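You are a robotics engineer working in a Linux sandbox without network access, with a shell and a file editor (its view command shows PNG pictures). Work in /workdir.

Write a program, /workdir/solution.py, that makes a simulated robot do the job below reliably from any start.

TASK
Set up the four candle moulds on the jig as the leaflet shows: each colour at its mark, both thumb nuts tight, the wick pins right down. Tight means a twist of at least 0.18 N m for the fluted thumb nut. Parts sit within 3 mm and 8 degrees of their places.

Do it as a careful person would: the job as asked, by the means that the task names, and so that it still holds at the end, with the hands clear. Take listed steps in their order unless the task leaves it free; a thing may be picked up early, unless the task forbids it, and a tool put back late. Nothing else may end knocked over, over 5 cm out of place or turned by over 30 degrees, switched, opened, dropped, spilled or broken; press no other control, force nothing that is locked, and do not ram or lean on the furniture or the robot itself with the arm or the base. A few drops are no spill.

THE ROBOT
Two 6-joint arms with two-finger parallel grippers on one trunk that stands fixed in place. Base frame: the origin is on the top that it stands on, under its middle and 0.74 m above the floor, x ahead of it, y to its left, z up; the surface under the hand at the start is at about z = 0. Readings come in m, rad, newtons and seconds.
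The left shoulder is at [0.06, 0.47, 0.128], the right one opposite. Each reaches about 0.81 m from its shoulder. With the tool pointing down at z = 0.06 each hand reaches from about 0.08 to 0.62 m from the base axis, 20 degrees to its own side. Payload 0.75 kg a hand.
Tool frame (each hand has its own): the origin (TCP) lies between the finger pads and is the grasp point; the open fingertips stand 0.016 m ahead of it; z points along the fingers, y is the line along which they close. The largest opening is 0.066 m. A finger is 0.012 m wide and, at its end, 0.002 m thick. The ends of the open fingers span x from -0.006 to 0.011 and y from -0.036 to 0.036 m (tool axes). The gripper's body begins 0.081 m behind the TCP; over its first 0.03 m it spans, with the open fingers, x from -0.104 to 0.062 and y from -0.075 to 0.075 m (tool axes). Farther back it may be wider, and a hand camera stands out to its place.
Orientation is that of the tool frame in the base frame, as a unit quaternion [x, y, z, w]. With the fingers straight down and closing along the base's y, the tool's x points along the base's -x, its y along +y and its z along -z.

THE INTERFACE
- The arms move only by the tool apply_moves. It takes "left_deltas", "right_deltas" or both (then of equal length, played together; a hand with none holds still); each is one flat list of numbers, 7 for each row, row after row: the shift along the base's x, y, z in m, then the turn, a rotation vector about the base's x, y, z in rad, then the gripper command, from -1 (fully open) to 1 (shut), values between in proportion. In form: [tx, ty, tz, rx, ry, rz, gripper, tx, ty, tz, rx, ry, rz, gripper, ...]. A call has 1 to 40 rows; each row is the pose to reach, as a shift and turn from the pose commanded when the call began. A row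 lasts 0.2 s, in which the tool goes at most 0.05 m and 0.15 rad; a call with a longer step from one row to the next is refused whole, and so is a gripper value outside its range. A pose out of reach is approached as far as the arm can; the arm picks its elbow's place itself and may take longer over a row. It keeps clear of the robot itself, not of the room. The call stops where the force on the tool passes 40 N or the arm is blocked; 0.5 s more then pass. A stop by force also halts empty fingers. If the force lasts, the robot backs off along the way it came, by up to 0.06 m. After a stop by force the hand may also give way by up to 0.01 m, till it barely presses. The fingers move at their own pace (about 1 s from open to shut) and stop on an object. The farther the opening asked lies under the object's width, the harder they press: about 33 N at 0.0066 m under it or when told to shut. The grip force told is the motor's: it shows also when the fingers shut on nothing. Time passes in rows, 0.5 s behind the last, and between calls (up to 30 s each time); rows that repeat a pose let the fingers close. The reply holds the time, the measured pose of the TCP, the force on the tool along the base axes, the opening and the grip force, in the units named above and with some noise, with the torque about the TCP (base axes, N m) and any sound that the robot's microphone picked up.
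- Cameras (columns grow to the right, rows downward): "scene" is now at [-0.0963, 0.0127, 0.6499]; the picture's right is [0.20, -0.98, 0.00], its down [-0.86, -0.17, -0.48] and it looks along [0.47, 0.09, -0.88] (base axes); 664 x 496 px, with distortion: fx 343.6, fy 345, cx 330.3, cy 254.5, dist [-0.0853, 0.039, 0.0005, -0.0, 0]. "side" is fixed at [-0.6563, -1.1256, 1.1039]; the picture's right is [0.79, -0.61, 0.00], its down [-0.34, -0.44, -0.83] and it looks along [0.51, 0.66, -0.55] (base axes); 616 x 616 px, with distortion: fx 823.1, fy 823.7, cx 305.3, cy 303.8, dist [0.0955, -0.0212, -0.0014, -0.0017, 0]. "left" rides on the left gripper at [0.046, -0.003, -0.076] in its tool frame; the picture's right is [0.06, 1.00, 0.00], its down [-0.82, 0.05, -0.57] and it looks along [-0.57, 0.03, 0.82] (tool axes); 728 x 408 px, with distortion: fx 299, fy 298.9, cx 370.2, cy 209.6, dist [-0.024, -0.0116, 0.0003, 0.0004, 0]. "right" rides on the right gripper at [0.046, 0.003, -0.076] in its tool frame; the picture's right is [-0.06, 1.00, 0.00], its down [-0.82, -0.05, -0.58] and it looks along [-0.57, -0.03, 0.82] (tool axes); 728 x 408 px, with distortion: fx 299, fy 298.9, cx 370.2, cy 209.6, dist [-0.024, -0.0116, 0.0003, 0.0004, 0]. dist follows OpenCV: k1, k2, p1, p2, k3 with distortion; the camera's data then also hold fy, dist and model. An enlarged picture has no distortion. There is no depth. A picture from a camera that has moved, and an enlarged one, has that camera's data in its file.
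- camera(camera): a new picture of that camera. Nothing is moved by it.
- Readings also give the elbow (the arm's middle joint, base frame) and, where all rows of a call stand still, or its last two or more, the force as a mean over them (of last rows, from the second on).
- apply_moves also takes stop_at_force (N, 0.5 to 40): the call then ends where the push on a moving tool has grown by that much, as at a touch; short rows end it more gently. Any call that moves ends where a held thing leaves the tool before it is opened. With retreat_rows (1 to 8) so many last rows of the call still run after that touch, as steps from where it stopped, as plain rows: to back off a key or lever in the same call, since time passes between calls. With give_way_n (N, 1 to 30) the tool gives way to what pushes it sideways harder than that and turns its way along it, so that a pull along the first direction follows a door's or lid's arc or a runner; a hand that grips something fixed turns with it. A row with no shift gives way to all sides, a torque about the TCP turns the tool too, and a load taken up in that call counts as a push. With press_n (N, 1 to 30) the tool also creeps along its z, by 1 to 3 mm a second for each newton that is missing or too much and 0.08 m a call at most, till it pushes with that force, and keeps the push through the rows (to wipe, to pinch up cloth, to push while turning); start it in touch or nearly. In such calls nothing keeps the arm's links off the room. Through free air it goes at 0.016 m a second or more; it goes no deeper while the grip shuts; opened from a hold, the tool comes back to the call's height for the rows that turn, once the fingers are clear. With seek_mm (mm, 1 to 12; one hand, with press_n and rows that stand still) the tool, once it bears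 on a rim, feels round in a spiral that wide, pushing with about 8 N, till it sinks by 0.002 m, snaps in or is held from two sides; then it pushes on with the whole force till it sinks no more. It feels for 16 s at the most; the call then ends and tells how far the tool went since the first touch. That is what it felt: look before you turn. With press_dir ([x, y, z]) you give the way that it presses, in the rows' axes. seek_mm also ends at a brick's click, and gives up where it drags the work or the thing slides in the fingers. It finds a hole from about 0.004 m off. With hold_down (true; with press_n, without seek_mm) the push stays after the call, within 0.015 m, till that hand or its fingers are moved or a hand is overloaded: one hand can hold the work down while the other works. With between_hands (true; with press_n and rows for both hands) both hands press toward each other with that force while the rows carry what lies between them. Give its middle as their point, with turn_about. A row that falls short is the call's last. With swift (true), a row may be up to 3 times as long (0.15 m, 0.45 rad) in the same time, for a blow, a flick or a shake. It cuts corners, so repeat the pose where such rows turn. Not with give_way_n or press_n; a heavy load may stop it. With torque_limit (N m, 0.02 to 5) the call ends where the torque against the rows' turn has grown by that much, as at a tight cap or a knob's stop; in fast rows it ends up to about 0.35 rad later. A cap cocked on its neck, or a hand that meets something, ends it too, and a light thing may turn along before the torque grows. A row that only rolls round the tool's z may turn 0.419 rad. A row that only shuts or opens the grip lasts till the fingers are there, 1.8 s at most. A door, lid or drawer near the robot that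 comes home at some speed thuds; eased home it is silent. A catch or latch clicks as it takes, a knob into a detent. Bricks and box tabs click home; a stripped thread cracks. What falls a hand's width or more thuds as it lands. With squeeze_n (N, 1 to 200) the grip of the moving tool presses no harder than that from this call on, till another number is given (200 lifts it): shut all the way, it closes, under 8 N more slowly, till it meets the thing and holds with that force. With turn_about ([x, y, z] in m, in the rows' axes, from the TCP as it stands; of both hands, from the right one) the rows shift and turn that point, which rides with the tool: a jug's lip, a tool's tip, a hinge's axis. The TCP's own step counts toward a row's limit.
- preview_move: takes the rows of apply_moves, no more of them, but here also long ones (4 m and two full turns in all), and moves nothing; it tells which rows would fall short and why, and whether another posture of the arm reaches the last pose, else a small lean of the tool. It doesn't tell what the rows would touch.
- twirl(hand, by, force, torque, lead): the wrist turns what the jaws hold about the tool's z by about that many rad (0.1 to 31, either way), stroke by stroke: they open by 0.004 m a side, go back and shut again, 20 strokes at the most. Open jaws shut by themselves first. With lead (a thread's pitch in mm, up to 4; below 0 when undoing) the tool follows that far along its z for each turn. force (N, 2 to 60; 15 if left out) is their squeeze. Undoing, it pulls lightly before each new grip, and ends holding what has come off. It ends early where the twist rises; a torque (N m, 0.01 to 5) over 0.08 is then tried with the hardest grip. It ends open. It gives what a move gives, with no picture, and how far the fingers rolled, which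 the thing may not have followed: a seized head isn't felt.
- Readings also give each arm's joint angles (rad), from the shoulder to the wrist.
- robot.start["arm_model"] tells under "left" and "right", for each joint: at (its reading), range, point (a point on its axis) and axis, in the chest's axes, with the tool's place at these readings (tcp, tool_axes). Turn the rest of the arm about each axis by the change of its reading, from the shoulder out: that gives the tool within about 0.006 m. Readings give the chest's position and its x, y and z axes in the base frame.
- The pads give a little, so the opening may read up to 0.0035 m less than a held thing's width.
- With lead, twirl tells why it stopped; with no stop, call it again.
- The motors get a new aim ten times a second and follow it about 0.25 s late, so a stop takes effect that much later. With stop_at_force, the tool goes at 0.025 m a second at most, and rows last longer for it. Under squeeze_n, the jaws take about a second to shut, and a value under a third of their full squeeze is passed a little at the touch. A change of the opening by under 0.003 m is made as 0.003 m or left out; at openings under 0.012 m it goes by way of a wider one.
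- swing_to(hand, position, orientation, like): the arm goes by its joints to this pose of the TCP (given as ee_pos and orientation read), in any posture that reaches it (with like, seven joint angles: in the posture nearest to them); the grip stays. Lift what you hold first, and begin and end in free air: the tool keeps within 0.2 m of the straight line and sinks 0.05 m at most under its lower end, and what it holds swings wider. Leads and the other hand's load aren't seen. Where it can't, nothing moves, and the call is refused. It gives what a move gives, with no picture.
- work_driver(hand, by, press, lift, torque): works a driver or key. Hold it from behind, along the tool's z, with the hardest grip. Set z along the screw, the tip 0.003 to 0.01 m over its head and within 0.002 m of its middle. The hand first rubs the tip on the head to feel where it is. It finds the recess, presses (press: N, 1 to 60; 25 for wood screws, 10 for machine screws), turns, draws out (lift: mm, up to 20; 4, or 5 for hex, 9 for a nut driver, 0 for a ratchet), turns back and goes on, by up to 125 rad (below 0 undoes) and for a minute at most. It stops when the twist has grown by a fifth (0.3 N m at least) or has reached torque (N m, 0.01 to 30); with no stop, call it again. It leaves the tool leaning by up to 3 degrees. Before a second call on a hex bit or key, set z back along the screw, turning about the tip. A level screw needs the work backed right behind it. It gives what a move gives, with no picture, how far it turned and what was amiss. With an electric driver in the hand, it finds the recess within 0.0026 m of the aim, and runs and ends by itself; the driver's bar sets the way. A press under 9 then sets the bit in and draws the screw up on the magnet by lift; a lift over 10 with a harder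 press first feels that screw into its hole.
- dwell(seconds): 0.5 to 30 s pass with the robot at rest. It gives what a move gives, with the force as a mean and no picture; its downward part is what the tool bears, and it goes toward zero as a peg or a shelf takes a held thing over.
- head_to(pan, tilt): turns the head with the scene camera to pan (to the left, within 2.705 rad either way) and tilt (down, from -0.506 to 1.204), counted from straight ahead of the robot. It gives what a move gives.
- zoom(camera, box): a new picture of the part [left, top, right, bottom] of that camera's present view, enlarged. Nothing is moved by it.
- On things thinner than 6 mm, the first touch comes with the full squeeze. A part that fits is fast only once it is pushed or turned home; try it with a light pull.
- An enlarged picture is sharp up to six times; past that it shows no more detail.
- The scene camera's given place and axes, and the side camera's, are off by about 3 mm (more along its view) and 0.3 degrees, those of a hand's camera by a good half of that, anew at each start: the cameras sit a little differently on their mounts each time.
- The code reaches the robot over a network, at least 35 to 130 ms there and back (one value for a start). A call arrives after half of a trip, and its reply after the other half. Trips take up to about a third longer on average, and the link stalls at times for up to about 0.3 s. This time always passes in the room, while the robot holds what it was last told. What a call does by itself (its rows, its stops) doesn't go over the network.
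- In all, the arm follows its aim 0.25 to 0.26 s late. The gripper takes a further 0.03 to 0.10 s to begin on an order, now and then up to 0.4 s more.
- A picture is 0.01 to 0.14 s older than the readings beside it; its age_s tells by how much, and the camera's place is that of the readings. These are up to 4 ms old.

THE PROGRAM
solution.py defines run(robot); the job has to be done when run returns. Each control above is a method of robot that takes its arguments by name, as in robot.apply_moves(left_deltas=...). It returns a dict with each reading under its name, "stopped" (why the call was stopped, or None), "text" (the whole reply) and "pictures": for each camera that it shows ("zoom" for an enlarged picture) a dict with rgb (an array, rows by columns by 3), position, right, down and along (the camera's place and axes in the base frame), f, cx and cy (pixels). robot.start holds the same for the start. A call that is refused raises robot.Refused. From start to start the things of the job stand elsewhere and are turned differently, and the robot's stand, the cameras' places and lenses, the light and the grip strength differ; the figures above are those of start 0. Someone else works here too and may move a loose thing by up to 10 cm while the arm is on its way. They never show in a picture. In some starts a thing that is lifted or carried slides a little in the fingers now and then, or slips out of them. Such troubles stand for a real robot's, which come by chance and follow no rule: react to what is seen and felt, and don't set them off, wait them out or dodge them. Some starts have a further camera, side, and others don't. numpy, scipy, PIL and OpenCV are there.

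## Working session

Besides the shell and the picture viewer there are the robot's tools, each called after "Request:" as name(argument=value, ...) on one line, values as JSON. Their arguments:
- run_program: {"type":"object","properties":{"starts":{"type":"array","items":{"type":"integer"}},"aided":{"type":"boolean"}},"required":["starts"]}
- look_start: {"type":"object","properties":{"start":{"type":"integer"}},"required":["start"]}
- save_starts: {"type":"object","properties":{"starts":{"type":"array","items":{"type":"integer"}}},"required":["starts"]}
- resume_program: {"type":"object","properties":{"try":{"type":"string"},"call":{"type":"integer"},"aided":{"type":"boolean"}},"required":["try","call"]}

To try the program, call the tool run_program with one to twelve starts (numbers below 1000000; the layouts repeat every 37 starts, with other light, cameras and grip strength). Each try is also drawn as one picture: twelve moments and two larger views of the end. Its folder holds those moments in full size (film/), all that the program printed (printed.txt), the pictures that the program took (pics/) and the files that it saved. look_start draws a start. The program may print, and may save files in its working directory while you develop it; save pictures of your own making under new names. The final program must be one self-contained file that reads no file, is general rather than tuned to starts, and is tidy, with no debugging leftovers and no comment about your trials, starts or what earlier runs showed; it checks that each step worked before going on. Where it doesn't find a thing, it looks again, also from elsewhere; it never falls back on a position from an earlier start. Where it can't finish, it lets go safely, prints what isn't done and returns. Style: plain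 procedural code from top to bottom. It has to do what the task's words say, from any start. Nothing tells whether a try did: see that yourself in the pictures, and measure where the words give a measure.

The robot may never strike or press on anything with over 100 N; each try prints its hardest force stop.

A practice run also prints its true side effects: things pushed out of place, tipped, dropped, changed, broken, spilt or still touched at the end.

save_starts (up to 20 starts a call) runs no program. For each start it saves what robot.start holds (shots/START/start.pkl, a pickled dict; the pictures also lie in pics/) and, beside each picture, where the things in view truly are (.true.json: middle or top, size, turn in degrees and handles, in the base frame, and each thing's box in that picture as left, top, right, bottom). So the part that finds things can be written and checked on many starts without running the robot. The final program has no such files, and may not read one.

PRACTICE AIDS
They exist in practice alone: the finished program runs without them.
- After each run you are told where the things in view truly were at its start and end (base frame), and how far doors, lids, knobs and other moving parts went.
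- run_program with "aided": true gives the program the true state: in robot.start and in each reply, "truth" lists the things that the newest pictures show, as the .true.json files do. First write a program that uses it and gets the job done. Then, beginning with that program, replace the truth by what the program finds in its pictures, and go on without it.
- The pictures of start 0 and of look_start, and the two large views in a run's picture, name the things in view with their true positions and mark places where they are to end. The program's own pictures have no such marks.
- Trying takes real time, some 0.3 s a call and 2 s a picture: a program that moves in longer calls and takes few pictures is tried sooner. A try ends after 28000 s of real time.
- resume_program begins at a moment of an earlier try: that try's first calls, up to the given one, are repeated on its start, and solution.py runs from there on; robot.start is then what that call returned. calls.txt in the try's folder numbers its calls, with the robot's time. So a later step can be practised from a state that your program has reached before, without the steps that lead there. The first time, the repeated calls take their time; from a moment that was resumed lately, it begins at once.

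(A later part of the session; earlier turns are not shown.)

```bash
cd /workdir; cat src/f_hand.py src/i_plan.py
```

```text
# ---------------------------------------------------------------- the hands and their cameras

TIP = 16 * MM


def add_hull(model, points):
    planes = np.unique(np.round(ConvexHull(np.array(points) * MM).equations, 6), axis=0)
    model["solids"].append((planes * [1, 1, 1, -1], None))
    model["corners"] += [np.array(p) * MM for p in points if p[2] < 0]


@functools.cache
def hand_model(opening):
    """The gripper in the tool frame (opening in mm): its bulk, and the edges of the fingers that its camera sees."""
    model, half = dict(new_model(), corners=[]), opening / 2
    for s in (-1, 1):
        add_line(model, (8.2, s * (half + 2.6), 15.9), (15.6, s * (half + 17.3), -20))
        add_line(model, (8.2, s * (half + 0.1), 15.9), (-1.5, s * (half + 0.1), 15.9))
        add_line(model, (-1.5, s * (half + 0.1), 15.9), (-19, s * (half + 4.8), -35))
        add_hull(model, [(x, s * (half + y), z) for xs, ys, z in (
            ((-4, 9), (-0.4, 3), 16.5), ((-14, 17), (2, 19), -20), ((-27, 28), (4, 28), -54), ((-25, 25), (2, 28), -81))
            for x in xs for y in ys])
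    for xs, ys, zs in (((-27, 23), (-76, 76), (-112, -80)), ((20, 60), (-11, 11), (-98, -79)),
                       ((-112, -58), (-23, 23), (-145, -92)), ((-60, 30), (-30, 30), (-230, -108))):
        add_hull(model, [(x, y, z) for x in xs for y in ys for z in zs])
    return model


def hand_body(hand, pose=None):
    return hand_model(round(arms[hand]["width"] / MM)), tool_pose(hand) if pose is None else pose


def snap(hand):
    """A picture of the hand's camera, placed by what is known of the arm."""
    view = make_view(cell["robot"].camera(camera=hand)["pictures"][hand])
    view["pose"] = tool_pose(hand) @ arms[hand]["eye"]
    return view


def find_fingers(hand, views):
    """Finds how the camera sits on the hand, from where it sees the open fingers."""
    fingers, eye = dict(hand_model(66), solids=[]), arms[hand]["eye"]
    brightest = np.max([view["rgb"].max(2) for view in views], 0)
    view = dict(views[0], pose=eye, cache={}, rgb=np.repeat(np.clip(brightest, 30, 160)[..., None], 3, 2))
    motion, share, _ = fit_edges([view], [(fingers, np.eye(4))], [2 * MM] * 3 + [0.003] * 3, pivot=eye[:3, 3],
                                 reaches=(24, 16, 8, 4, 2))
    if share > 0.6:
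        arms[hand]["eye"] = inverse(motion) @ eye
    return share > 0.6


def arm_doubt(hand):
    """The covariance of the tool's pose; what was learnt locally fades as the arm moves on."""
    arm = arms[hand]
    keep = np.exp(-length((arm["q"] - arm["looked at"]) * [1, 1, 1, 0.5, 0.5, 0.3]) / 0.4 - 0.02)
    scale = np.r_[np.ones(len(ERROR_DOUBT) - 6), [keep] * 6]
    arm["doubt"] = arm["doubt"] * np.outer(scale, scale) + np.diag(ERROR_DOUBT ** 2 * (1 - scale ** 2))
    arm["error"], arm["looked at"] = arm["error"] * scale, arm["q"].copy()
    B = error_basis(hand, arm["q"])
    return B @ arm["doubt"] @ B.T


def learn_pose(hand, motion, prior, cov):
    """Takes in a fit that had to move the room by this motion: in truth the tool is off by its inverse."""
    arm, B = arms[hand], error_basis(hand, arms[hand]["q"])
    before = tool_pose(hand)
    gain = arm["doubt"] @ B.T @ np.linalg.inv(prior)
    step = gain @ gap(inverse(motion) @ before, before)
    arm["error"] = arm["error"] + step
    arm["doubt"] = arm["doubt"] - gain @ (prior - cov) @ gain.T
    arm["error"][-6:] += gap(nudged(before, B @ step), tool_pose(hand))


def turned_onto(view, bodies, others, reach, rolls):
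    """The motion about the camera that lays the bodies' edges best on the picture's, by search."""
    eye, axes, best = view["pose"][:3, 3], view["pose"][:3, :3], (-1, np.eye(4))
    for roll in rolls:
        motion = nudged(np.eye(4), np.r_[0, 0, 0, roll * axes[:, 2]], eye)
        _, pixels, normals = edges_in_view(view, [(model, motion @ pose) for model, pose in bodies], others)
        if len(pixels) > 20:
            shift, score = best_shift(view, pixels, normals, reach, 2.0)
            a, b = (axes @ np.r_[(pixels.mean(0) + s - view["centre"]) / view["f"], 1] for s in (0, shift))
            if score > best[0]:
                best = score, nudged(motion, np.r_[0, 0, 0, np.cross(a / length(a), b / length(b))], eye)
    return best[1]


def take_bearings(hand, view, bodies, others):
    """Corrects what is known of the arm from things of known place in its picture; tells how well they fitted."""
    prior, tool = arm_doubt(hand), tool_pose(hand)
    view["pose"] = tool @ arms[hand]["eye"]
    others = others + [hand_body(hand)]
    rough = np.sqrt(np.trace(prior[3:, 3:])) > 1.5 * DEG
    best = (0, None, None)
    for reach in (44,) if rough else (0, 20):
        guess = turned_onto(view, bodies, others, reach, np.arange(-6, 7, 2) * DEG * rough if rough else [0]) if reach else np.eye(4)
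        motion, share, cov = fit_edges([view], [(model, guess @ pose) for model, pose in bodies], prior, others, tool[:3, 3],
                                       (16, 12, 8, 6, 4, 2, 2) if rough else (8, 6, 4, 2, 2), inverse(guess))
        best = max(best, (share, motion @ guess, cov), key=lambda fit: fit[0])
        if share > 0.6:
            break
    if best[0] > 0.45:
        learn_pose(hand, best[1], prior, best[2])
        view["pose"] = tool_pose(hand) @ arms[hand]["eye"]
    return best[0]


# ---------------------------------------------------------------- choosing hand, grip and way

PINCH_Z = {"seal": 5.5, "tube": 56, "cap": 10, "bar": 5.5, "nut": 10.5, "pin": 100}
TIPS_Z = {"seal": 2.0, "tube": 42, "cap": 4.5, "bar": 1.2, "nut": 3, "pin": 92.5}
MOUTH_Z = {"seal": SPIGOT_TOP, "tube": SPIGOT_TOP, "cap": 94, "bar": STUD_TOP, "nut": STUD_TOP, "pin": 111}
TILTS = (0, 8, -8, 16, -16, 24, -24, 32, -32)
PIN_TILTS = (0, 8, -8, 16, 24, -48, -56)
ODD_TILTS = tuple(sorted(range(-144, 145, 8), key=abs))
OVER_ALL = 0.16
TOO_COSTLY, HOPELESS = 45.0, 1000.0

failed_grips = []


def width_of(part):
    """What lies between the pads; a seal would squash, so it is taken by its wall."""
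    wall = {"tube": 3.3, "cap": 4.9}.get(part["kind"])
    return MM * (2 * (BORE[part["colour"]] + wall) if wall else {"seal": 8, "bar": 20, "nut": 28.8, "pin": 17.6}[part["kind"]])


def offset_of(part):
    """How far from a part's axis the fingers meet."""
    return (BORE[part["colour"]] + 4) * MM if part["kind"] == "seal" else 0.0


def hold_of(part, twist, tilt, cant, side):
    """A grip, as the tool's pose in the part's own frame, with the lowest corner of the fingertips at its proper height."""
    kind = part["kind"]
    R = attitude(twist + (0 if kind == "bar" else 90 * DEG), tilt, cant)
    room = (PINCH_Z[kind] - TIPS_Z[kind] - 7 * abs(np.sin(tilt))) * MM - (width_of(part) / 2 + 4 * MM) * abs(np.sin(cant))
    depth = np.clip(room / max(np.cos(tilt), 0.01), 4 * MM if abs(tilt) > 36 * DEG else -1, TIP)
    return make_pose([0, 0, PINCH_Z[kind] * MM] - R @ [1.5 * MM, side * offset_of(part), TIP - depth], R)


def styles_for(part, pose, onto_jig):
    """The twists (onto the corners), tilts, cants and sides that a part may be held with.

    A pin goes onto the jig only at tilts at which the hand's camera sees its point.
    """
    kind, odd = part["kind"], not stands(pose)
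    tilts = PIN_TILTS if kind == "pin" and onto_jig else ODD_TILTS if odd and not onto_jig else TILTS
    cants = (0, 10, -10, 16, -16) if kind == "bar" and not onto_jig else (0,)
    twists = (0, 30) if odd and part["colour"] == "yellow" and kind != "seal" else (0,)
    return [(twist * DEG, tilt * DEG, cant * DEG, side) for twist in twists for cant in cants for tilt in tilts
            for side in ((1, -1) if kind == "seal" else (0,))]


def look_alikes(part, pose):
    """The poses in which a part fills the same space."""
    ends = [pose, flipped(part, pose)] if part["kind"] in REVERSIBLE and pose[2, 2] < 0.8 else [pose]
    return [spun(end, spin) for end in ends for spin in np.arange(0, 2 * np.pi - 0.01, period_of(part) or 15 * DEG)]


def obstacles(but=None):
    """Points on everything that the hand must not touch."""
    ring = np.c_[np.cos(np.arange(0, 6.28, 0.1)), np.sin(np.arange(0, 6.28, 0.1)), np.zeros(63)]
    columns = [(SHOULDER[hand] * [1, 1, 0], radius, top) for hand in HANDS for radius, top in ((0.105, 0.025), (0.075, 0.17))]
    columns.append((np.zeros(3), 0.042, 0.07))
    points = [foot + ring * radius + [0, 0, z] for foot, radius, top in columns for z in np.arange(top, 0, -0.02)]
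    points += [centre + ring[::3] * 0.026 for centre in MAST]
    bodies = all_bodies(but)
    return np.vstack(points + [cell["big things"]] + [outline(model, pose, np.array([0, 0, 1.0]))[0] for model, pose in bodies])


def around(points, pose):
    """The obstacles that matter for a grip on a part at a pose; the spigot that it sits on does not."""
    distance = length(points[:, :2] - pose[:2, 3])
    at_station = stands(pose) and any(length(place["pose"][:2, 3] - pose[:2, 3]) < 4 * MM for place in places)
    return points[(distance < 0.3) & ((distance > 0.032 * at_station) | (points[:, 2] > (SPIGOT_TOP + 1) * MM))]


def floor_at(points):
    """The height of the table, or of the jig's plate, under each point."""
    return PLATE_TOP * MM * (np.abs(carry(inverse(cell["jig"]), points)[..., :2]) < [0.046, 0.171]).all(-1)


def fingertips(tool, opening):
    return carry(tool, [[x * MM, side * (opening / 2 + 2 * MM), TIP] for x in (-4, 8.5) for side in (-1, 1)])


def off_the_floor(tool, opening):
    """The tool drawn back along its fingers until their tips are clear of the floor."""
    tips = fingertips(tool, opening)
    lack = max((floor_at(tips) + 1.0 * MM - tips[:, 2]).max(), 0)
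    return shifted(tool, tool[:3, 2] * lack / tool[2, 2])


def clearance(tool, opening, points):
    """How far the hand stays from the points, and all but its fingertips from the table."""
    model, local = hand_model(round(opening / MM)), carry(inverse(tool), points)
    local = local[(np.abs(local - [-0.025, 0, -0.1]) < [0.11, 0.1, 0.14]).all(1)]
    gaps = [(local @ planes[:, :3].T - planes[:, 3]).max(1).min() for planes, _ in model["solids"] if len(local)]
    return min(gaps + [carry(tool, model["corners"])[:, 2].min(), 0.02])


def crowding(tool, width, points):
    """A cost for how near the hand comes to other things with a thing of that width, and the opening to come and go with."""
    poses, options = (tool, shifted(tool, [0, 0, 0.025]), shifted(tool, -0.03 * tool[:3, 2])), []
    for spare, price in ((12 * MM, 0), (7 * MM, 1.5)):
        room = min(clearance(pose, min(width + spare, FULL_OPEN), points) for pose in poses)
        options.append((price + 8 * ramp(room, 10 * MM, 0) ** 2 + 3 * max(0, -room / MM), min(width + spare, FULL_OPEN)))
        if room > 6 * MM:
            break
    return min(options)


def strain(hand, tool, rise, bound=HOPELESS):
    """A cost that grows as the tool slants, and as its pose, or the one above it, comes near the arm's limits."""
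    slant = np.square(np.arcsin(np.clip(tool[2, :2], -1, 1)) / [14 * DEG, 7 * DEG]).sum() / 2
    wrist = tool[:3, 3] - WRIST_TO_TCP * tool[:3, 2]
    behind_mast = wrist[0] < 0 and wrist[1] * np.sign(SHOULDER[hand][1]) < 0.1
    if tool[2, 2] > -np.cos(63 * DEG) or abs(tool[2, 1]) > 0.55 or slant > bound or behind_mast or margin_of(backward(hand, tool)) < -0.25:
        return HOPELESS
    low, high = joints_for(hand, tool), joints_for(hand, shifted(tool, [0, 0, rise]))
    if min(margin_of(low), margin_of(high)) < 0:
        return HOPELESS
    elbow = 6 * ramp(high[2], 1.2, LOWEST[2]) ** 2 + 6 * ramp(max(low[2], high[2]), 2.55, HIGHEST[2]) ** 2
    failures = sum(other == hand and length(gap(tool, failed) / [0.02, 0.02, 0.02, 0.3, 0.3, 0.3]) < 1 for other, failed in failed_grips)
    return slant + elbow + 3 * ramp(abs(low[5]), 2.7, HIGHEST[5]) + 0.1 * abs(low[5]) + abs(low[3]) + 12 * failures


def rise_at(part, pose):
    """How far a part has to go straight up to be clear of where it is."""
    if stands(pose) and pose[2, 3] > 10 * MM:
        return max(MOUTH_Z[part["kind"]] * MM - pose[2, 3], 5 * MM) + 12 * MM
    return RACK_TOP * MM + 5 * MM if stands(pose) and part["kind"] == "pin" else 0.025


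def best_grip(hand, part, pose, hold, width, points, bound=HOPELESS):
    """The best way for a hand to have a part in this hold at a pose, or at one that looks the same."""
    best, rise, poses = {"cost": HOPELESS}, rise_at(part, pose), look_alikes(part, pose)
    for least, index in sorted((strain(hand, other @ hold, rise, bound), index) for index, other in enumerate(poses)):
        if least < min(bound, best["cost"], TOO_COSTLY):
            tool = off_the_floor(poses[index] @ hold, width + 7 * MM)
            drawn = length(tool[:3, 3] - (poses[index] @ hold)[:3, 3])
            depth = TIP - carry(inverse(tool) @ poses[index], [0, 0, PINCH_Z[part["kind"]] * MM])[2]
            cost, opening = crowding(tool, width, around(points, pose))
            cost += least + 8 * np.clip(min(3 * MM - depth, drawn - 0.5 * MM) / MM, 0, None)
            if cost < min(best["cost"], TOO_COSTLY):
                best = {"cost": cost, "pose": poses[index], "tool": tool, "width": width, "opening": opening}
    return best


def best_leg(part, start, target, points, bound, takes):
    """The best way, if it costs less than the bound, for one hand to take a part from a pose to a target.

    takes keeps the grips at that pose from one target to the next.
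    """
    best = {"cost": bound}
    for style in styles_for(part, start, "kind" in target):
        for hand in HANDS:
            width = width_of(part) / np.cos(style[0])
            if (hand, style) not in takes:
                takes[hand, style] = best_grip(hand, part, start, hold_of(part, *style), width, points, best["cost"])
            take = takes[hand, style]
            if take["cost"] < best["cost"]:
                hold = inverse(take["pose"]) @ take["tool"]
                put = best_grip(hand, part, target["pose"], hold, width, points, best["cost"] - take["cost"])
                if take["cost"] + put["cost"] < best["cost"]:
                    best = {"cost": take["cost"] + put["cost"], "part": part, "hand": hand, "take": take, "to": target}
    return best


def free_spots(radius, points, middle=None):
    """Bare places on the table, those first that both hands reach best, or that are nearest to a middle."""
    grid = np.stack(np.meshgrid(np.arange(0.04, 0.56, 0.015), np.arange(-0.6, 0.6, 0.015), [0.0]), -1).reshape(-1, 3)
    room = cKDTree(points[points[:, 2] < 0.14][:, :2]).query(grid[:, :2])[0] - radius
    far = np.max([length((grid - SHOULDER[hand])[:, :2]) for hand in HANDS], 0) if middle is None else length((grid - middle)[:, :2])
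    order, spots = np.argsort(far + 1.5 * np.maximum(0.045 - room, 0)), []
    for index in order[(room[order] > 0.014) & (floor_at(grid[order]) == 0)]:
        if len(spots) < 4 and all(length(grid[index] - other) > 0.04 for other in spots):
            spots.append(grid[index])
    return spots


def standing_stopovers(part, points, middle=None):
    """Bare places where a part can be stood to change hands or grips."""
    yaws = np.linspace(0, period_of(part), 3 if period_of(part) > 1 else 1, False)
    spots = [] if part["kind"] == "pin" else free_spots(length(part["model"]["points"][:, :2]).max(), points, middle)
    return [{"pose": make_pose(point, rot_z(yaw)), "rest": make_pose(point, rot_z(yaw)), "price": 0} for point in spots for yaw in yaws]


def leaning_stopovers(part, points, middle=None):
    """Ways to put down a part that cannot be stood: when let go, a long one sinks onto its side and a flat one onto its foot."""
    long, stopovers = part["kind"] in ("tube", "pin"), []
    for point in free_spots(radius_of(part["model"]) + 10 * MM, points, middle):
        for yaw in np.arange(0, 360, 45) * DEG:
            leans = (90, 70, 55) if long else (0, 35, 55, 68, 78)
            poses = [resting(part, make_pose([0, 0, 0], rot_z(yaw) @ rot_y(lean * DEG) @ rot_z(90 * DEG)), point) for lean in leans]
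            stopovers += [{"pose": pose, "rest": poses[0] if long else make_pose(point), "price": 8 * long + ((lean - leans[0]) / 20) ** 2}
                          for lean, pose in zip(leans, poses) if lean]
    return stopovers


def plan_move(part, place):
    """The next move toward a place: straight there, or to a stopover if that is far better.

    A pin stops over in another mould, other parts on the table.
    """
    points, takes = obstacles(but=part), {}
    best = best_leg(part, part["pose"], place, points, HOPELESS, takes)
    detour = 5 + 10 * part["stopovers"]
    moulds = [other for other in places if other["kind"] == part["kind"] == "pin" and other["part"] is None and other is not place]
    for worth, stopovers in ((2, lambda: moulds + standing_stopovers(part, points)), (40, lambda: leaning_stopovers(part, points))):
        onwards = {}
        for stopover in stopovers() if best["cost"] > detour + worth else []:
            extra, rest = detour + stopover.get("price", 0), stopover.get("rest", stopover["pose"])
            leg = best_leg(part, part["pose"], stopover, points, best["cost"] - extra, takes)
            if "hand" in leg:
                if rest.tobytes() not in onwards:
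                    onwards[rest.tobytes()] = best_leg(part, rest, place, points, min(best["cost"] - extra, 2 * TOO_COSTLY), {})["cost"]
                cost = leg["cost"] + extra + onwards[rest.tobytes()]
                best = min(best, dict(leg, cost=cost), key=lambda move: move["cost"])
    return best


def next_move(kind):
    """The best move toward one of the empty places for a kind of part; a part that lies on the jig goes first.

    The pins go first to the moulds farthest from their rack, so that the nearer ones can serve as stopovers.
    """
    empty = [place for place in places if place["kind"] == kind and place["part"] is None]
    spare = [part for part in loose_parts() if part["kind"] == kind and part["pose"] is not None]
    strays = [part for part in spare if floor_at(middle_of(*body_of(part))) > 0]
    if kind == "pin":
        order = sorted((place for place in places if place["kind"] == kind),
                       key=lambda place: -length(place["pose"][:2, 3] - cell.get("rack", np.eye(4))[:2, 3]))
        first = [place["part"] for place in order].index(None)
        empty, spare = [order[first]], [place["part"] for place in order[first:] if place["part"]] + spare
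    best = {"cost": HOPELESS}
    for choice in (strays, spare):
        if best["cost"] > 100:
            for place in empty:
                for part in choice:
                    if part["colour"] == place["colour"] and best["cost"] > 4:
                        best = min(best, plan_move(part, place), key=lambda move: move["cost"])
    return best


def clearing_move(kind):
    """A move that takes another part from beside one that no hand gets at."""
    best = {"cost": HOPELESS}
    known = [part for part in loose_parts() if part["pose"] is not None]
    for other in known:
        middle, points, takes = middle_of(*body_of(other)), obstacles(), {}
        if any(part is not other and part["kind"] == kind and near([body_of(part)], middle, 0.07) for part in known):
            for stopover in standing_stopovers(other, points):
                leg = best_leg(other, other["pose"], stopover, obstacles(but=other), HOPELESS, takes)
                best = min(best, dict(leg, cost=leg["cost"] + 20 * other["stopovers"]), key=lambda move: move["cost"])
    return best
```

```bash
cd /workdir; sed -n 1,300p src/j_steps.py
```

```text
# ---------------------------------------------------------------- taking a part

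SQUEEZE = {"seal": 25, "tube": 20, "cap": 20, "bar": 30, "nut": 30, "pin": 20}
HELD_DOUBT = np.r_[2.5 * MM, 0.8 * MM, 2.5 * MM, 2.5 * DEG, 4 * DEG, 2.5 * DEG]
SLIDES = [(0, 0, 0), (0, 4, 0), (0, -4, 0), (0, 0, 8), (0, 0, -8), (4, 0, 0), (-4, 0, 0), (0, 8, 0), (0, 13, 0), (8, 0, 0), (-8, 0, 0)]
SLIDES += [(0, z, sign * pitch) for pitch in (16, 26, 36, 48, 60) for sign in (1, -1) for z in (0, 6)]
SHAFT_RADIUS, SHAFT_END = 1.95 * MM, 2.5 * MM


def learn_arm(hand):
    """Shows the jig to the hand's camera from several sides, to learn how far the arm's readings are off."""
    side, views, fingers, fits = 1 if hand == "left" else -1, [], False, 0
    x, y = cell["jig"][:2, 3]
    arms[hand]["opening"] = FULL_OPEN
    for heading, out in ((-90, 0.1), (-20, 0.1), (-180, 0.13), (-135, 0.06), (-60, 0.16), (90, 0.0)):
        if fits < 3:
            travel(hand, make_pose([x, side * np.clip(side * y + out, 0.03, 0.4), 0.19], attitude(side * heading * DEG)), 0.19)
            views.append(snap(hand))
            fingers = fingers or find_fingers(hand, views)
            fits += take_bearings(hand, views[-1], fixed_bodies(), loose_bodies()) > 0.55
    arms[hand]["knows jig"] = fits > 1
    if fits < 2:
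        raise Trouble(f"the {hand} hand's camera does not find the jig")


def take_turn(hand):
    """Gets the other hand out of the way and this one ready."""
    park(HANDS[hand == "left"])
    if not arms[hand]["knows jig"]:
        learn_arm(hand)


def measure(hand, view, part, guess, doubt, least):
    """Fits a part in the hand camera's picture, beginning from a guess; tells whether the least share of its edges fitted.

    What the part's doubt cannot account for is taken as the arm's error.
    """
    tool, middle = tool_pose(hand), middle_of(*body_of(part))
    M = about(tool[:3, 3] - middle)
    prior = arm_doubt(hand) + M @ np.diag(np.square(doubt)) @ M.T
    view["pose"] = tool @ arms[hand]["eye"]
    others, guess = near(all_bodies(part), middle, 0.1) + [hand_body(hand)], like(part, guess, part["pose"])
    motion, share, cov = fit_edges([view], [(part["model"], guess)], prior, others, tool[:3, 3], (8, 6, 4, 3, 2, 2),
                                   part["pose"] @ inverse(guess))
    if share > least:
        learn_pose(hand, motion @ guess @ inverse(part["pose"]), prior, cov)
        view["pose"] = tool_pose(hand) @ arms[hand]["eye"]
        part["pose"] = tool_pose(hand) @ inverse(tool) @ motion @ guess
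    return share > least


def look_at(hand, part, radius):
    """Measures anew a part that is about to be taken; it may have moved by up to the radius."""
    view, middle, pose = snap(hand), middle_of(*body_of(part)), part["pose"]
    rests = lowest_of(part, pose) - floor_at(middle) < 1.5 * MM
    level = lean_of(pose) < 1.5 * DEG and (rests or part["kind"] == "pin")
    lean = (0.2 if level else 3) * DEG
    doubt, guesses = [3 * MM, 3 * MM, (0.3 if level or rests else 1.5) * MM, lean, lean, 4 * DEG], [pose]
    if radius:
        stances = [make_pose([0, 0, 0], rot_z(yaw)) @ pose for yaw in np.array([0, 9, -9] if period_of(part) or not level else [0]) * DEG]
        found = spot_part(view, part, stances, middle, radius, near(all_bodies(part), middle, 0.1) + [hand_body(hand)],
                          loose=(4 * MM, 1.5 * DEG + lean), count=4)
        guesses = [fit for score, fit in found if score > 0.2 and length(middle_of(part["model"], fit) - middle) < radius][:2] + guesses
    least = 0.45 if part["kind"] in ("nut", "pin") else 0.6 if radius and level else 0.5
    if not any(measure(hand, view, part, guess, doubt, least) for guess in guesses):
        part["mishaps"] += 1
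        lose(part)
        raise Trouble(f"the {part['name']} is not where it was")


def come_down(hand, goal, side, height, hop=10 * MM):
    """Glides down to a pose, and again from a little above until the tool is near enough; tells how far off it has stayed."""
    for attempt in range(4):
        if attempt:
            glide(hand, shifted(goal, -hop * goal[:3, 2]))
        glide(hand, goal, 6 * MM)
        off = gap(goal, tool_pose(hand))
        if length(off[:2]) < side and abs(off[2]) < height:
            break
    return length(off[:3])


def backed(tool, distance):
    return shifted(tool, -distance * tool[:3, 2])


def take(hand, part, grip):
    """Looks at a part from above and from close by, closes the fingers on it, and lifts it clear.

    Tells whether it did: a part that is found to have moved needs another plan first.
    """
    arm, points = arms[hand], obstacles(but=part)
    part["pose"], hold = grip["pose"], inverse(grip["pose"]) @ grip["tool"]
    local = carry(inverse(hold), part["model"]["points"])
    depth = np.clip(TIP - local[np.abs(local[:, 0]) < 32 * MM, 2].min(), 5 * MM, 45 * MM)
    for back in np.arange(0.04, 0.15, 0.02) + depth:
        hover = backed(grip["tool"], back)
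        if clearance(hover, grip["opening"], points) > 15 * MM or margin_of(joints_for(hand, hover)) < 0.05:
            break
    arm["opening"] = grip["opening"]
    travel(hand, hover, OVER_ALL + TIP)
    look_at(hand, part, 25 * MM)
    moved = gap(part["pose"] @ hold, grip["tool"])
    if length(moved[:3]) > 7 * MM or length(moved[3:]) > 12 * DEG:
        return False
    glide(hand, backed(part["pose"] @ hold, depth + 6 * MM), 0.012)
    look_at(hand, part, 0)
    part["mishaps"] += 1
    if come_down(hand, off_the_floor(part["pose"] @ hold, grip["width"]), 1.8 * MM, 1.2 * MM) < 5 * MM:
        set_fingers(hand, 0, squeeze_n=SQUEEZE[part["kind"]])
    if arm["opening"] or not width_of(part) - 5 * MM < arm["width"] < grip["width"] + 2.5 * MM:
        set_fingers(hand, max(grip["opening"], arm["width"] + 4 * MM))
        glide(hand, backed(tool_pose(hand), back), 0.012, free=False)
        raise Trouble(f"the fingers have not closed on the {part['name']}")
    rise = rise_at(part, part["pose"])
    arm["holds"], arm["grip"], part["mishaps"] = part, centred(part, inverse(tool_pose(hand)) @ part["pose"], arm["width"]), 2
    lose(part)
    lift(hand, rise)
    check_held(hand, snap(hand))
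    return True


def centred(part, grip, width):
    """A part's pose in the tool frame once the pads, at this width, have pushed it into their middle and laid themselves on it."""
    up, across = grip[:3, 2] * [1, 0, 1] / length(grip[[0, 2], 2]), np.array([0, 1.0, 0])
    square = make_pose([0, 0, 0], np.c_[across, np.cross(up, across), up])
    spin, on_flats = yaw_of(inverse(square) @ grip), SIDES.get(part["colour"]) and width < width_of(part) + 1 * MM
    square, pinch = spun(square, spin - wrap(spin, period_of(part) if on_flats else 15 * DEG)), [0, 0, PINCH_Z[part["kind"]] * MM]
    x, y, z = carry(grip, pinch)
    return shifted(square, [x, np.sign(y) * offset_of(part), z] - carry(square, pinch))


def fit_held(hand, view, others):
    """Fits the held part after each of the slides that it may have made, until one fits well; tells whether it was made out."""
    arm, part, best = arms[hand], arms[hand]["holds"], (-np.inf, 0, None)
    pinch = carry(arm["grip"], [0, 0, PINCH_Z[part["kind"]] * MM]) * [1, 0, 1]
    for x, z, pitch in SLIDES:
        guess = nudged(arm["grip"], np.array([x * MM, 0, z * MM, 0, pitch * DEG, 0]), pinch)
        motion, share, _ = fit_edges([view], [(part["model"], guess)], HELD_DOUBT, others, pinch, (12, 8, 6, 4, 3, 2, 2))
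        score = evidence(view, (part["model"], motion @ guess), others) * (1 - abs(pitch) / 150)
        best = max(best, (score, share, motion @ guess), key=lambda fit: (fit[1] > 0.5, fit[0]))
        if best[1] > 0.7:
            break
    if best[1] > 0.5:
        arm["grip"] = best[2]
    return best[1] > 0.5


def shaft_match(view, head, ends, others):
    """How well a hand camera's picture shows a shaft that runs from a pin's head to each of these places, and ends there.

    The shaft runs up or down the picture, so it is followed row by row: edges along it count for it, edges across against.
    """
    eye, f = view["pose"][:3, 3], view["f"][0]
    sigma = max(0.8, f / 900)
    energy, rows = edge_energy(view, sigma, True), np.arange(0, len(view["rgb"]), 1.5 * sigma)
    a, b = project(view, head), project(view, ends)
    near_scale, far_scale = (f / carry(inverse(view["pose"]), p)[..., 2:] for p in (head, ends))
    share = np.clip((rows - a[1]) / (b[:, 1:] - a[1] + 1e-6), 0, 1)
    scale = (1 - share) * near_scale + share * far_scale
    points = head + (share * far_scale / scale)[..., None] * (ends - head)[:, None]
    shows = (share < 1) & (share * np.abs(b[:, 1:] - a[1]) > 12 * MM * near_scale)
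    shows[shows] = unhidden(eye, points[shows], others)
    middle, half = project(view, points), SHAFT_RADIUS * scale[..., None] * [1, 0]
    left, inner, right = (sample(energy[..., 0], middle + side * half) for side in (-1, 0, 1))
    flanks = (np.sqrt(np.maximum(left, 0) * np.maximum(right, 0)) - 0.3 + 4 * np.minimum(inner, 0)) * shows
    arc = np.arange(-60, 61, 30) * DEG
    normals = np.c_[np.sin(arc), np.cos(arc)] * np.sign(b[:, 1] - a[1])[:, None, None]
    rim = (sample(energy, b[:, None] + 0.92 * SHAFT_RADIUS * far_scale[..., None] * normals) * doubled(normals)).sum(-1)
    end_shows = in_frame(view, b) & (np.abs(b[:, 1] - a[1]) > 10 * MM * near_scale) & unhidden(eye, ends, others)
    return flanks.sum(1) * 270 * sigma / f + 8 * (np.maximum(rim, 0).mean(1) - 0.3) * end_shows


def follow_shaft(hand, view, others, axis, step, inertia):
    """Swings the held pin about its head, from an axis that it had, to where the picture shows its shaft; tells how well it does."""
    grip = arms[hand]["grip"]
    head, long = carry(grip, [0, 0, PINCH_Z["pin"] * MM]), PINCH_Z["pin"] * MM - SHAFT_END
    pitch, aside = (x.ravel() for x in np.meshgrid(np.arange(-70, 71) * step, np.arange(-2.4 * DEG, 2.41 * DEG, min(step, 0.6 * DEG))))
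    axes = np.c_[np.sin(np.arctan2(axis[0], axis[2]) + pitch), aside, np.cos(np.arctan2(axis[0], axis[2]) + pitch)]
    axes /= length(axes)[:, None]
    match, change = shaft_match(view, head, head - long * axes, others), length(axes - axis)
    index = (match - inertia * ramp(change, 0, 2 * DEG) - 6 * change).argmax()
    across = np.cross(axes[index], grip[:3, 0]) / length(np.cross(axes[index], grip[:3, 0]))
    arms[hand]["grip"] = make_pose(head - PINCH_Z["pin"] * MM * axes[index], np.c_[np.cross(across, axes[index]), across, axes[index]])
    return match[index]


def find_point(hand, view, others, axis):
    """Measures how the held pin leans, from enlarged pictures of its point; tells whether that was seen."""
    arm, match = arms[hand], 0
    follow_shaft(hand, view, others, axis, 1.4 * DEG, 15)
    for _ in range(3 if held_pose(hand)[2, 3] > (MOUTH_Z["pin"] - 20) * MM or not floor_at(held_pose(hand)[:3, 3]) else 0):
        point = arm["grip"][:3, 3]
        match = follow_shaft(hand, close_up(hand, view, point, 28 * MM), others[:1], arm["grip"][:3, 2], 0.2 * DEG, 1.5)
        if length(arm["grip"][:3, 3] - point) < 12 * MM:
            break
    return match > 1.5


def check_held(hand, view):
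    """Measures how the part sits in the fingers; tells whether it could be made out."""
    arm, part, tool = arms[hand], arms[hand]["holds"], tool_pose(hand)
    part["last seen"] = tool[:3, 3]
    if arm["width"] < max(width_of(part) - 6 * MM, 3.5 * MM):
        arm["holds"] = None
        raise Trouble(f"the {part['name']} has slipped out of the fingers")
    view, others, axis = dict(view, pose=arm["eye"]), [hand_body(hand, np.eye(4))], arm["grip"][:3, 2]
    if held_pose(hand)[2, 3] < STUD_TOP * MM:
        others += [(model, inverse(tool) @ pose) for model, pose in near(fixed_bodies(), held_pose(hand)[:3, 3], 0.01)]
    seen = fit_held(hand, view, others)
    return find_point(hand, view, others, axis) if part["kind"] == "pin" else seen


def held_pose(hand):
    return tool_pose(hand) @ arms[hand]["grip"]


# ---------------------------------------------------------------- putting a part down

DODGES = np.array([(0, 0), (0, 0), (0, 0), (0, 0), (1, 0), (-1, 0), (0, 1), (0, -1), (0.8, 0.8), (-0.8, -0.8), (0.8, -0.8), (-0.8, 0.8)]) * 0.8 * MM


def look_ahead(hand):
    """One picture for both the held part and the jig; tells whether the part could be made out."""
    view = snap(hand)
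    seen = check_held(hand, view)
    held = arms[hand]["holds"]["model"], held_pose(hand)
    take_bearings(hand, view, fixed_bodies(), near(loose_bodies(), held[1][:3, 3], 0.15) + [held])
    return seen


def plan_put(hand, pose, points, bound=HOPELESS):
    """The best way to bring the held part to a pose, as it sits in the fingers now."""
    arm = arms[hand]
    return dict(best_grip(hand, arm["holds"], pose, inverse(arm["grip"]), arm["width"] + 1 * MM, points, bound), grip=arm["grip"])


def tool_for(hand, plan, offset):
    """The tool pose that has the held part at an offset from where the plan puts it."""
    grip = arms[hand]["grip"]
    return shifted(like(arms[hand]["holds"], plan["pose"], plan["tool"] @ grip), offset) @ inverse(grip)


def has_turned(hand, plan):
    """Whether the held part has turned in the fingers since a plan was made."""
    return arms[hand]["grip"][:3, 2] @ plan["grip"][:3, 2] < np.cos(8 * DEG)


def bring_over(hand, pose, height):
    """Carries the held part over everything to a height above a pose, and returns the plan for going on down."""
    part = arms[hand]["holds"]
    for _ in range(4):
        plan = plan_put(hand, pose, obstacles())
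        if "tool" not in plan:
            break
        goal, local = tool_for(hand, plan, [0, 0, height]), carry(arms[hand]["grip"], part["model"]["points"])
        level = OVER_ALL + 5 * MM + max(TIP, *(-(local @ tool[2, :3]).min() for tool in (tool_pose(hand), goal)))
        travel(hand, raised(goal, level), level)
        look_ahead(hand)
        if not has_turned(hand, plan):
            goal = tool_for(hand, plan, [0, 0, height])
            drive(hand, along_line(hand, raised(goal, tool_pose(hand)[2, 3] - 0.01), goal, arms[hand]["q"][5]))
            return plan
    raise Trouble(f"the {part['name']} cannot be put down as it sits in the fingers")


def let_go(hand, opening):
    """Takes the push off, opens the fingers and lifts them clear of the part."""
    arm, part = arms[hand], arms[hand]["holds"]
    part["pose"], arm["holds"] = held_pose(hand), None
    set_fingers(hand, opening)
    lift(hand, max(carry(part["pose"], part["model"]["points"])[:, 2].max() - carry(tool_pose(hand), [0, 0, TIP])[2], 0) + 12 * MM)


def put_on_table(hand, stopover):
    """Lowers the held part onto a bare place of the table and lets it go."""
    part = arms[hand]["holds"]
    plan = bring_over(hand, stopover["pose"], 0.02)
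    check_held(hand, snap(hand))
    glide(hand, tool_for(hand, plan, [0, 0, -3 * MM]), 4 * MM, free=False)
    let_go(hand, plan["opening"])
    stood = stands(part["pose"]) and part["pose"][2, 3] < 4 * MM
    part["pose"] = make_pose(part["pose"][:3, 3] * [1, 1, 0], rot_z(yaw_of(part["pose"]))) if stood else None
    part["stopovers"], part["mishaps"] = part["stopovers"] + 1, 0 if stood else 2


def set_aside(hand):
    """Puts what the hand holds on the table, as upright as it can."""
    part, points, best = arms[hand]["holds"], obstacles(), (HOPELESS, None)
    check_held(hand, snap(hand))
    for middle in (None, tool_pose(hand)[:3, 3]):
        for stopover in standing_stopovers(part, points, middle) + leaning_stopovers(part, points, middle):
            price = stopover["price"] + 4 * (middle is not None)
            best = min(best, (price + plan_put(hand, stopover["pose"], points, best[0] - price)["cost"], stopover), key=lambda way: way[0])
    if best[1] is None:
        raise Trouble(f"there is no place to put the {part['name']} down")
    put_on_table(hand, best[1])


def enter(hand, kind, plan, mouth):
```

```bash
cd /workdir; sed -n 300,600p src/j_steps.py
```

```text
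def enter(hand, kind, plan, mouth):
    """Aims from close above, and brings the held part down into the mouth of its place; tells whether it went in.

    A seal goes only as far as the finger inside it lets it. A nut that lands on its stud's rim turns in the fingers.
    """
    glide(hand, tool_for(hand, plan, mouth + [0, 0, 9 * MM]), 6 * MM)
    if not look_ahead(hand):
        raise Trouble(f"the {kind} cannot be made out in the fingers")
    if has_turned(hand, plan):
        return False
    come_down(hand, tool_for(hand, plan, mouth + [0, 0, 3.5 * MM]), (0.7 if kind == "nut" else 1.4) * MM, 2 * MM, 6 * MM)
    finger_room = fingertips(tool_for(hand, plan, [0, 0, 0]), arms[hand]["width"])[:, 2].min() - plan["pose"][2, 3]
    depth = {"seal": max(3 * MM, finger_room + 0.6 * MM), "nut": 7 * MM}.get(kind, 9 * MM)
    glide(hand, tool_for(hand, plan, mouth - [0, 0, depth]), 3 * MM, free=False)
    if kind == "nut":
        look_ahead(hand)
    sunk = MOUTH_Z[kind] * MM - held_pose(hand)[2, 3]
    if kind == "seal":
        return sunk > 0.8 * MM and length((held_pose(hand) - plan["pose"])[:2, 3]) < 1.8 * MM
    return sunk > 3 * MM and not has_turned(hand, plan)


def push_home(hand, kind, plan):
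    """Pushes the held part down to its seat, or a nut to the start of its thread; tells whether it has got there.

    A pin that is all but home can be pressed down afterwards, and a nut that is well on its stud drops the rest of the way.
    """
    glide(hand, tool_for(hand, plan, [0, 0, NUT_START - 3 * MM if kind == "nut" else -6 * MM]), 5 * MM, free=False)
    look_ahead(hand)
    return held_pose(hand)[2, 3] - plan["pose"][2, 3] < {"pin": 12, "nut": 14}.get(kind, 2.5) * MM


def put_on_jig(hand, place):
    """Brings the held part over its place and down into it; where it lands on the rim, it is lifted and aimed again."""
    kind, plan = place["kind"], None
    rise = (MOUTH_Z[kind] - SEAT_Z[kind]) * MM
    for dodge in DODGES:
        if kind != "pin" and abs(arms[hand]["grip"][2, 2]) < np.cos(42 * DEG):
            raise Trouble(f"the {kind} has turned too far in the fingers")
        if plan is None or has_turned(hand, plan):
            plan = bring_over(hand, place["pose"], rise + 18 * MM)
        elif enter(hand, kind, plan, np.r_[dodge, rise]) and (kind == "seal" or push_home(hand, kind, plan)):
            let_go(hand, 14 * MM if kind == "seal" else plan["opening"])
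            return
        else:
            lift(hand, max((MOUTH_Z[kind] + 18) * MM - lowest_of(arms[hand]["holds"], held_pose(hand)), 3 * MM))
        look_ahead(hand)
    raise Trouble(f"the {place['name']} does not go in")


# ---------------------------------------------------------------- pressing seals and pins, tightening nuts

NUT_START = 7.7 * MM
NUT_OPENING = 41 * MM
WOUND_BACK, WOUND_ON = -2.6, 2.8
TIGHT, TIGHT_ENOUGH = 0.30, 0.26


def hover_over(hand, part, place, point, opening, headings):
    """Takes the fingertips over a point of a part that is on its place; returns the hand, and the tool pose that has them on it."""
    points, now, best = around(obstacles(but=part), place["pose"]), tool_pose(hand), (TOO_COSTLY, None, None)
    for other, tilt, heading in itertools.product(HANDS, np.array(TILTS) * DEG, headings):
        R = attitude(heading, tilt)
        low = make_pose(point + [0, 0, 6.5 * MM * abs(np.sin(tilt))] - R @ [2 * MM, 0, TIP], R)
        turn = length(gap(low, now)[3:])
        cost = strain(other, low, 28 * MM) + 5 * (other != hand) + 0.5 * turn + (turn > 12 * DEG)
        if cost < best[0]:
            best = min(best, (cost + crowding(low, opening - 10 * MM, points)[0], other, low), key=lambda way: way[0])
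    _, other, low = best
    if other is None:
        raise Trouble(f"no hand reaches the {place['name']}")
    take_turn(other)
    arms[other]["opening"], over = opening, shifted(low, [0, 0, 28 * MM])
    if other == hand and length(gap(over, now)[3:]) < 12 * DEG and length(gap(over, now)[:2]) < 0.035:
        glide(other, over)
    else:
        travel(other, over, OVER_ALL + TIP)
    view = snap(other)
    take_bearings(other, view, fixed_bodies(), [body_of(part)])
    return other, low, view


def push_down(hand, low, beyond):
    """Goes down by steps toward somewhat beyond a pose, as long as the tool follows, and up again; tells whether it got to the pose."""
    for height in (16 * MM, 10 * MM, 5 * MM, 0, -beyond):
        glide(hand, shifted(low, [0, 0, height]), 4 * MM, free=False)
        short = tool_pose(hand)[2, 3] - low[2, 3]
        if short > height + 4.5 * MM:
            break
    glide(hand, shifted(low, [0, 0, 28 * MM]), 8 * MM, free=False)
    return short < 1.8 * MM


def high_side(hand, view, part):
    """The highest point of a seal that sticks askew on its spigot; nothing if it does not."""
    others, best = fixed_bodies() + [hand_body(hand)], (0, part["pose"])
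    for rise, lean in ((0, 0), (6, 0), (16, 0), (6, 10), (11, 15), (15, 8)):
        for way in np.arange(0, 360 if lean else 1, 60) * DEG:
            guess = nudged(part["pose"], np.r_[0, 0, rise * MM, lean * DEG * rot_z(way)[:, 0]])
            pose = fit_edges([view], [(part["model"], guess)], [1.5 * MM, 1.5 * MM, 4 * MM, 6 * DEG, 6 * DEG, 2 * DEG], others,
                             reaches=(6, 4, 3, 2, 2))[0] @ guess
            best = max(best, (evidence(view, (part["model"], pose), others), pose), key=lambda fit: fit[0])
    points = carry(best[1], part["model"]["points"])
    askew = lean_of(best[1]) > 9 * DEG and points[:, 2].max() > (SPIGOT_TOP + 2) * MM
    return points[points[:, 2] > points[:, 2].max() - 1 * MM].mean(0) if askew else None


def press_seal(hand, part, place):
    """Pushes a seal down with the fingertips astride its spigot, after righting it if it sticks askew. Returns the hand that did."""
    part["pose"] = seat_in(place, part)
    middle, yaw = place["pose"][:3, 3], yaw_of(part["pose"])
    for attempt in range(6):
        hand, low, view = hover_over(hand, part, place, middle + [0, 0, HEIGHT["seal"] * MM], 2 * (BORE[part["colour"]] + 2.2) * MM,
                                     yaw + 90 * DEG + np.arange(0, 6.28, period_of(part) or 15 * DEG))
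        high = None if attempt % 2 else high_side(hand, view, part)
        if high is not None:
            point = high[:2] - 1.5 * MM * (high - middle)[:2] / length((high - middle)[:2])
            hand, low, _ = hover_over(hand, part, place, np.r_[point, (SPIGOT_TOP + 1) * MM], 3 * MM,
                                      heading_of(low) + np.arange(0, 360, 30) * DEG)
            push_down(hand, low, 1.5 * MM)
        elif push_down(hand, low, 5 * MM):
            return hand
    raise Trouble(f"the {place['name']} does not go down")


def press_pin(hand, part, place):
    """Pushes a pin right down by its head. Returns the hand that did."""
    hand, low, _ = hover_over(hand, part, place, carry(place["pose"], [0, 0, HEIGHT["pin"] * MM]), 3 * MM, np.arange(0, 360, 30) * DEG)
    push_down(hand, low, 6 * MM)
    arms[hand]["opening"] = 30 * MM
    lift(hand, 5 * MM)
    return hand


def on_stud(place, z, heading):
    """The upright tool pose for a nut that has its foot at the height z."""
    return make_pose([*place["pose"][:2, 3], z + 4 * MM + TIP], attitude(heading))


def heading_of(tool):
    return np.arctan2(-tool[1, 0], -tool[0, 0])


def roll_to(hand, angle, step, **options):
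    """Turns the wrist's last joint alone, by about step a row."""
    arm = arms[hand]
    while abs(angle - arm["command"][5]) > 1e-6:
        turn = np.clip(angle - arm["command"][5], -2.75, 2.75)
        send(hand, [arm["command"] + np.eye(6)[5] * turn], step, **options)


def find_nut(hand, part, place):
    """Measures how high a nut is on its stud, and how it is turned."""
    view, best = snap(hand), (0.5, None)
    take_bearings(hand, view, fixed_bodies(), [body_of(part)])
    for rise in (0, -2 * MM, 2 * MM, -4 * MM, 5 * MM):
        for yaw in (0, 10 * DEG, 20 * DEG) if best[0] < 0.75 else ():
            guess = make_pose([*place["pose"][:2, 3], part["pose"][2, 3] + rise], rot_z(yaw))
            motion, share, _ = fit_edges([view], [(part["model"], guess)], [0.5 * MM, 0.5 * MM, 3 * MM, DEG, DEG, 8 * DEG],
                                         [hand_body(hand)], middle_of(part["model"], guess), (4, 3, 2, 2))
            best = max(best, (share, motion @ guess), key=lambda fit: fit[0])
    if best[1] is None:
        raise Trouble(f"the {place['name']} is not on its stud")
    part["pose"] = best[1]
    return best[1][2, 3] - place["pose"][2, 3]


def spin_nut(hand, step):
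    """One stroke with a light grip; tells whether the nut resisted."""
    set_fingers(hand, 0, squeeze_n=15)
    drive(hand, [joints_for(hand, shifted(tool_pose(hand), [0, 0, -1.2 * MM]), arms[hand]["q"][5])], free=False)
    try:
        roll_to(hand, WOUND_ON, step, torque_limit=0.1)
    except Trouble:
        return True
    return False


def tighten_nut(hand):
    """Turns on in small steps with the hardest grip, until the nut is tight or the fingers slip.

    Tells the greatest twist, as the mean of three steps, that the nut has borne.
    """
    arm, twists, borne = arms[hand], [0.0, 0.0], 0.0
    set_fingers(hand, 0, squeeze_n=200)
    width = arm["width"]
    while len(twists) < 28 and borne < TIGHT and arm["width"] > width - 1.2 * MM:
        send(hand, [arm["command"] + np.eye(6)[5] * (0.025 if twists[-1] < 0.18 else 0.014)] * 3)
        twists.append(arm["twist"])
        borne = max(borne, np.mean(twists[-3:]))
    return borne


def screw_down(part, place):
    """Runs a nut down its stud stroke by stroke, and tightens it. Returns the hand that did."""
    z = max(part["pose"][2, 3], place["pose"][2, 3])
    hand = min(HANDS, key=lambda hand: length((place["pose"][:3, 3] - SHOULDER[hand])[:2]))
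    arm, tries, lows, resisted = arms[hand], 0, 0, False
    take_turn(hand)
    outward = np.arctan2(*(place["pose"][:3, 3] - SHOULDER[hand])[1::-1])
    arm["opening"], over = NUT_OPENING, on_stud(place, z + 25 * MM, outward - WOUND_BACK)
    travel(hand, over, OVER_ALL + TIP)
    for _ in range(24):
        height = find_nut(hand, part, place)
        heading = heading_of(tool_pose(hand)) + arm["q"][5] - WOUND_BACK
        heading += wrap(yaw_of(part["pose"]) - heading, 30 * DEG)
        come_down(hand, on_stud(place, part["pose"][2, 3], heading), 1.5 * MM, 1.5 * MM, 5 * MM)
        lows = lows + 1 if height < 1 * MM else 0
        if (resisted and height < 3.2 * MM) or lows > 2:
            twist, lows = tighten_nut(hand), 0
            resisted, done = twist > 0.15, twist >= (TIGHT if tries < 2 else TIGHT_ENOUGH)
            tries += resisted
        else:
            resisted, done = spin_nut(hand, 0.13 if height < 2.2 * MM else 0.4), False
        set_fingers(hand, NUT_OPENING)
        if done or not arm["in step"]:
            glide(hand, on_stud(place, part["pose"][2, 3] + 25 * MM, heading_of(tool_pose(hand))), 8 * MM, free=False)
        if done:
            return hand
        if not arm["in step"]:
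            regain_command(hand)
        roll_to(hand, WOUND_BACK, 0.4)
    raise Trouble(f"the {place['name']} does not get tight")


def seat_in(place, part):
    """The pose that a part has in a place, turned as nearly as it can be like the part now."""
    if part["kind"] == "nut":
        return spun(place["pose"], yaw_of(inverse(place["pose"]) @ part["pose"]))
    return like(part, place["pose"], part["pose"])


def sits(hand, part, place):
    """Looks whether a part that was let go sits in its place."""
    if part["kind"] == "nut":
        return abs(find_nut(hand, part, place)) < 3.6 * MM
    view, seat = snap(hand), seat_in(place, part)
    part["pose"] = seat
    take_bearings(hand, view, fixed_bodies(), near(loose_bodies(), seat[:3, 3], 0.15))
    fits = measure(hand, view, part, seat, [1 * MM, 1 * MM, 2 * MM, 2 * DEG, 2 * DEG, 2 * DEG], 0.45 if part["kind"] == "pin" else 0.62)
    off, part["pose"] = gap(part["pose"], seat), seat
    return fits and length(off[:2]) < 2.5 * MM and abs(off[2]) < (2.6 if part["kind"] == "pin" else 3.6) * MM and length(off[3:]) < 6 * DEG


def count_as_seated(part, place):
    part["pose"] = seat_in(place, part)
    part["seat"], place["part"], part["mishaps"] = place, part, 0


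def settle(hand, part, place):
    """Does what is left for a part that is on its place, and checks that it sits there."""
    if part["kind"] == "seal":
        hand = press_seal(hand, part, place)
    elif part["kind"] == "nut":
        hand = screw_down(part, place)
    elif part["kind"] == "pin" and part["pose"][2, 3] - place["pose"][2, 3] > 2.5 * MM:
        hand = press_pin(hand, part, place)
    if not sits(hand, part, place):
        raise Trouble(f"the {place['name']} does not sit in its place")
    count_as_seated(part, place)


def carry_out(move):
    """Makes a move; where it fails, its grip is avoided from then on."""
    hand, part, target = move["hand"], move["part"], move["to"]
    take_turn(hand)
    try:
        if not take(hand, part, move["take"]):
            return
        if "kind" in target:
            put_on_jig(hand, target)
            settle(hand, part, target)
        else:
            put_on_table(hand, target)
    except Trouble:
        failed_grips.append((hand, move["take"]["tool"]))
        raise
```

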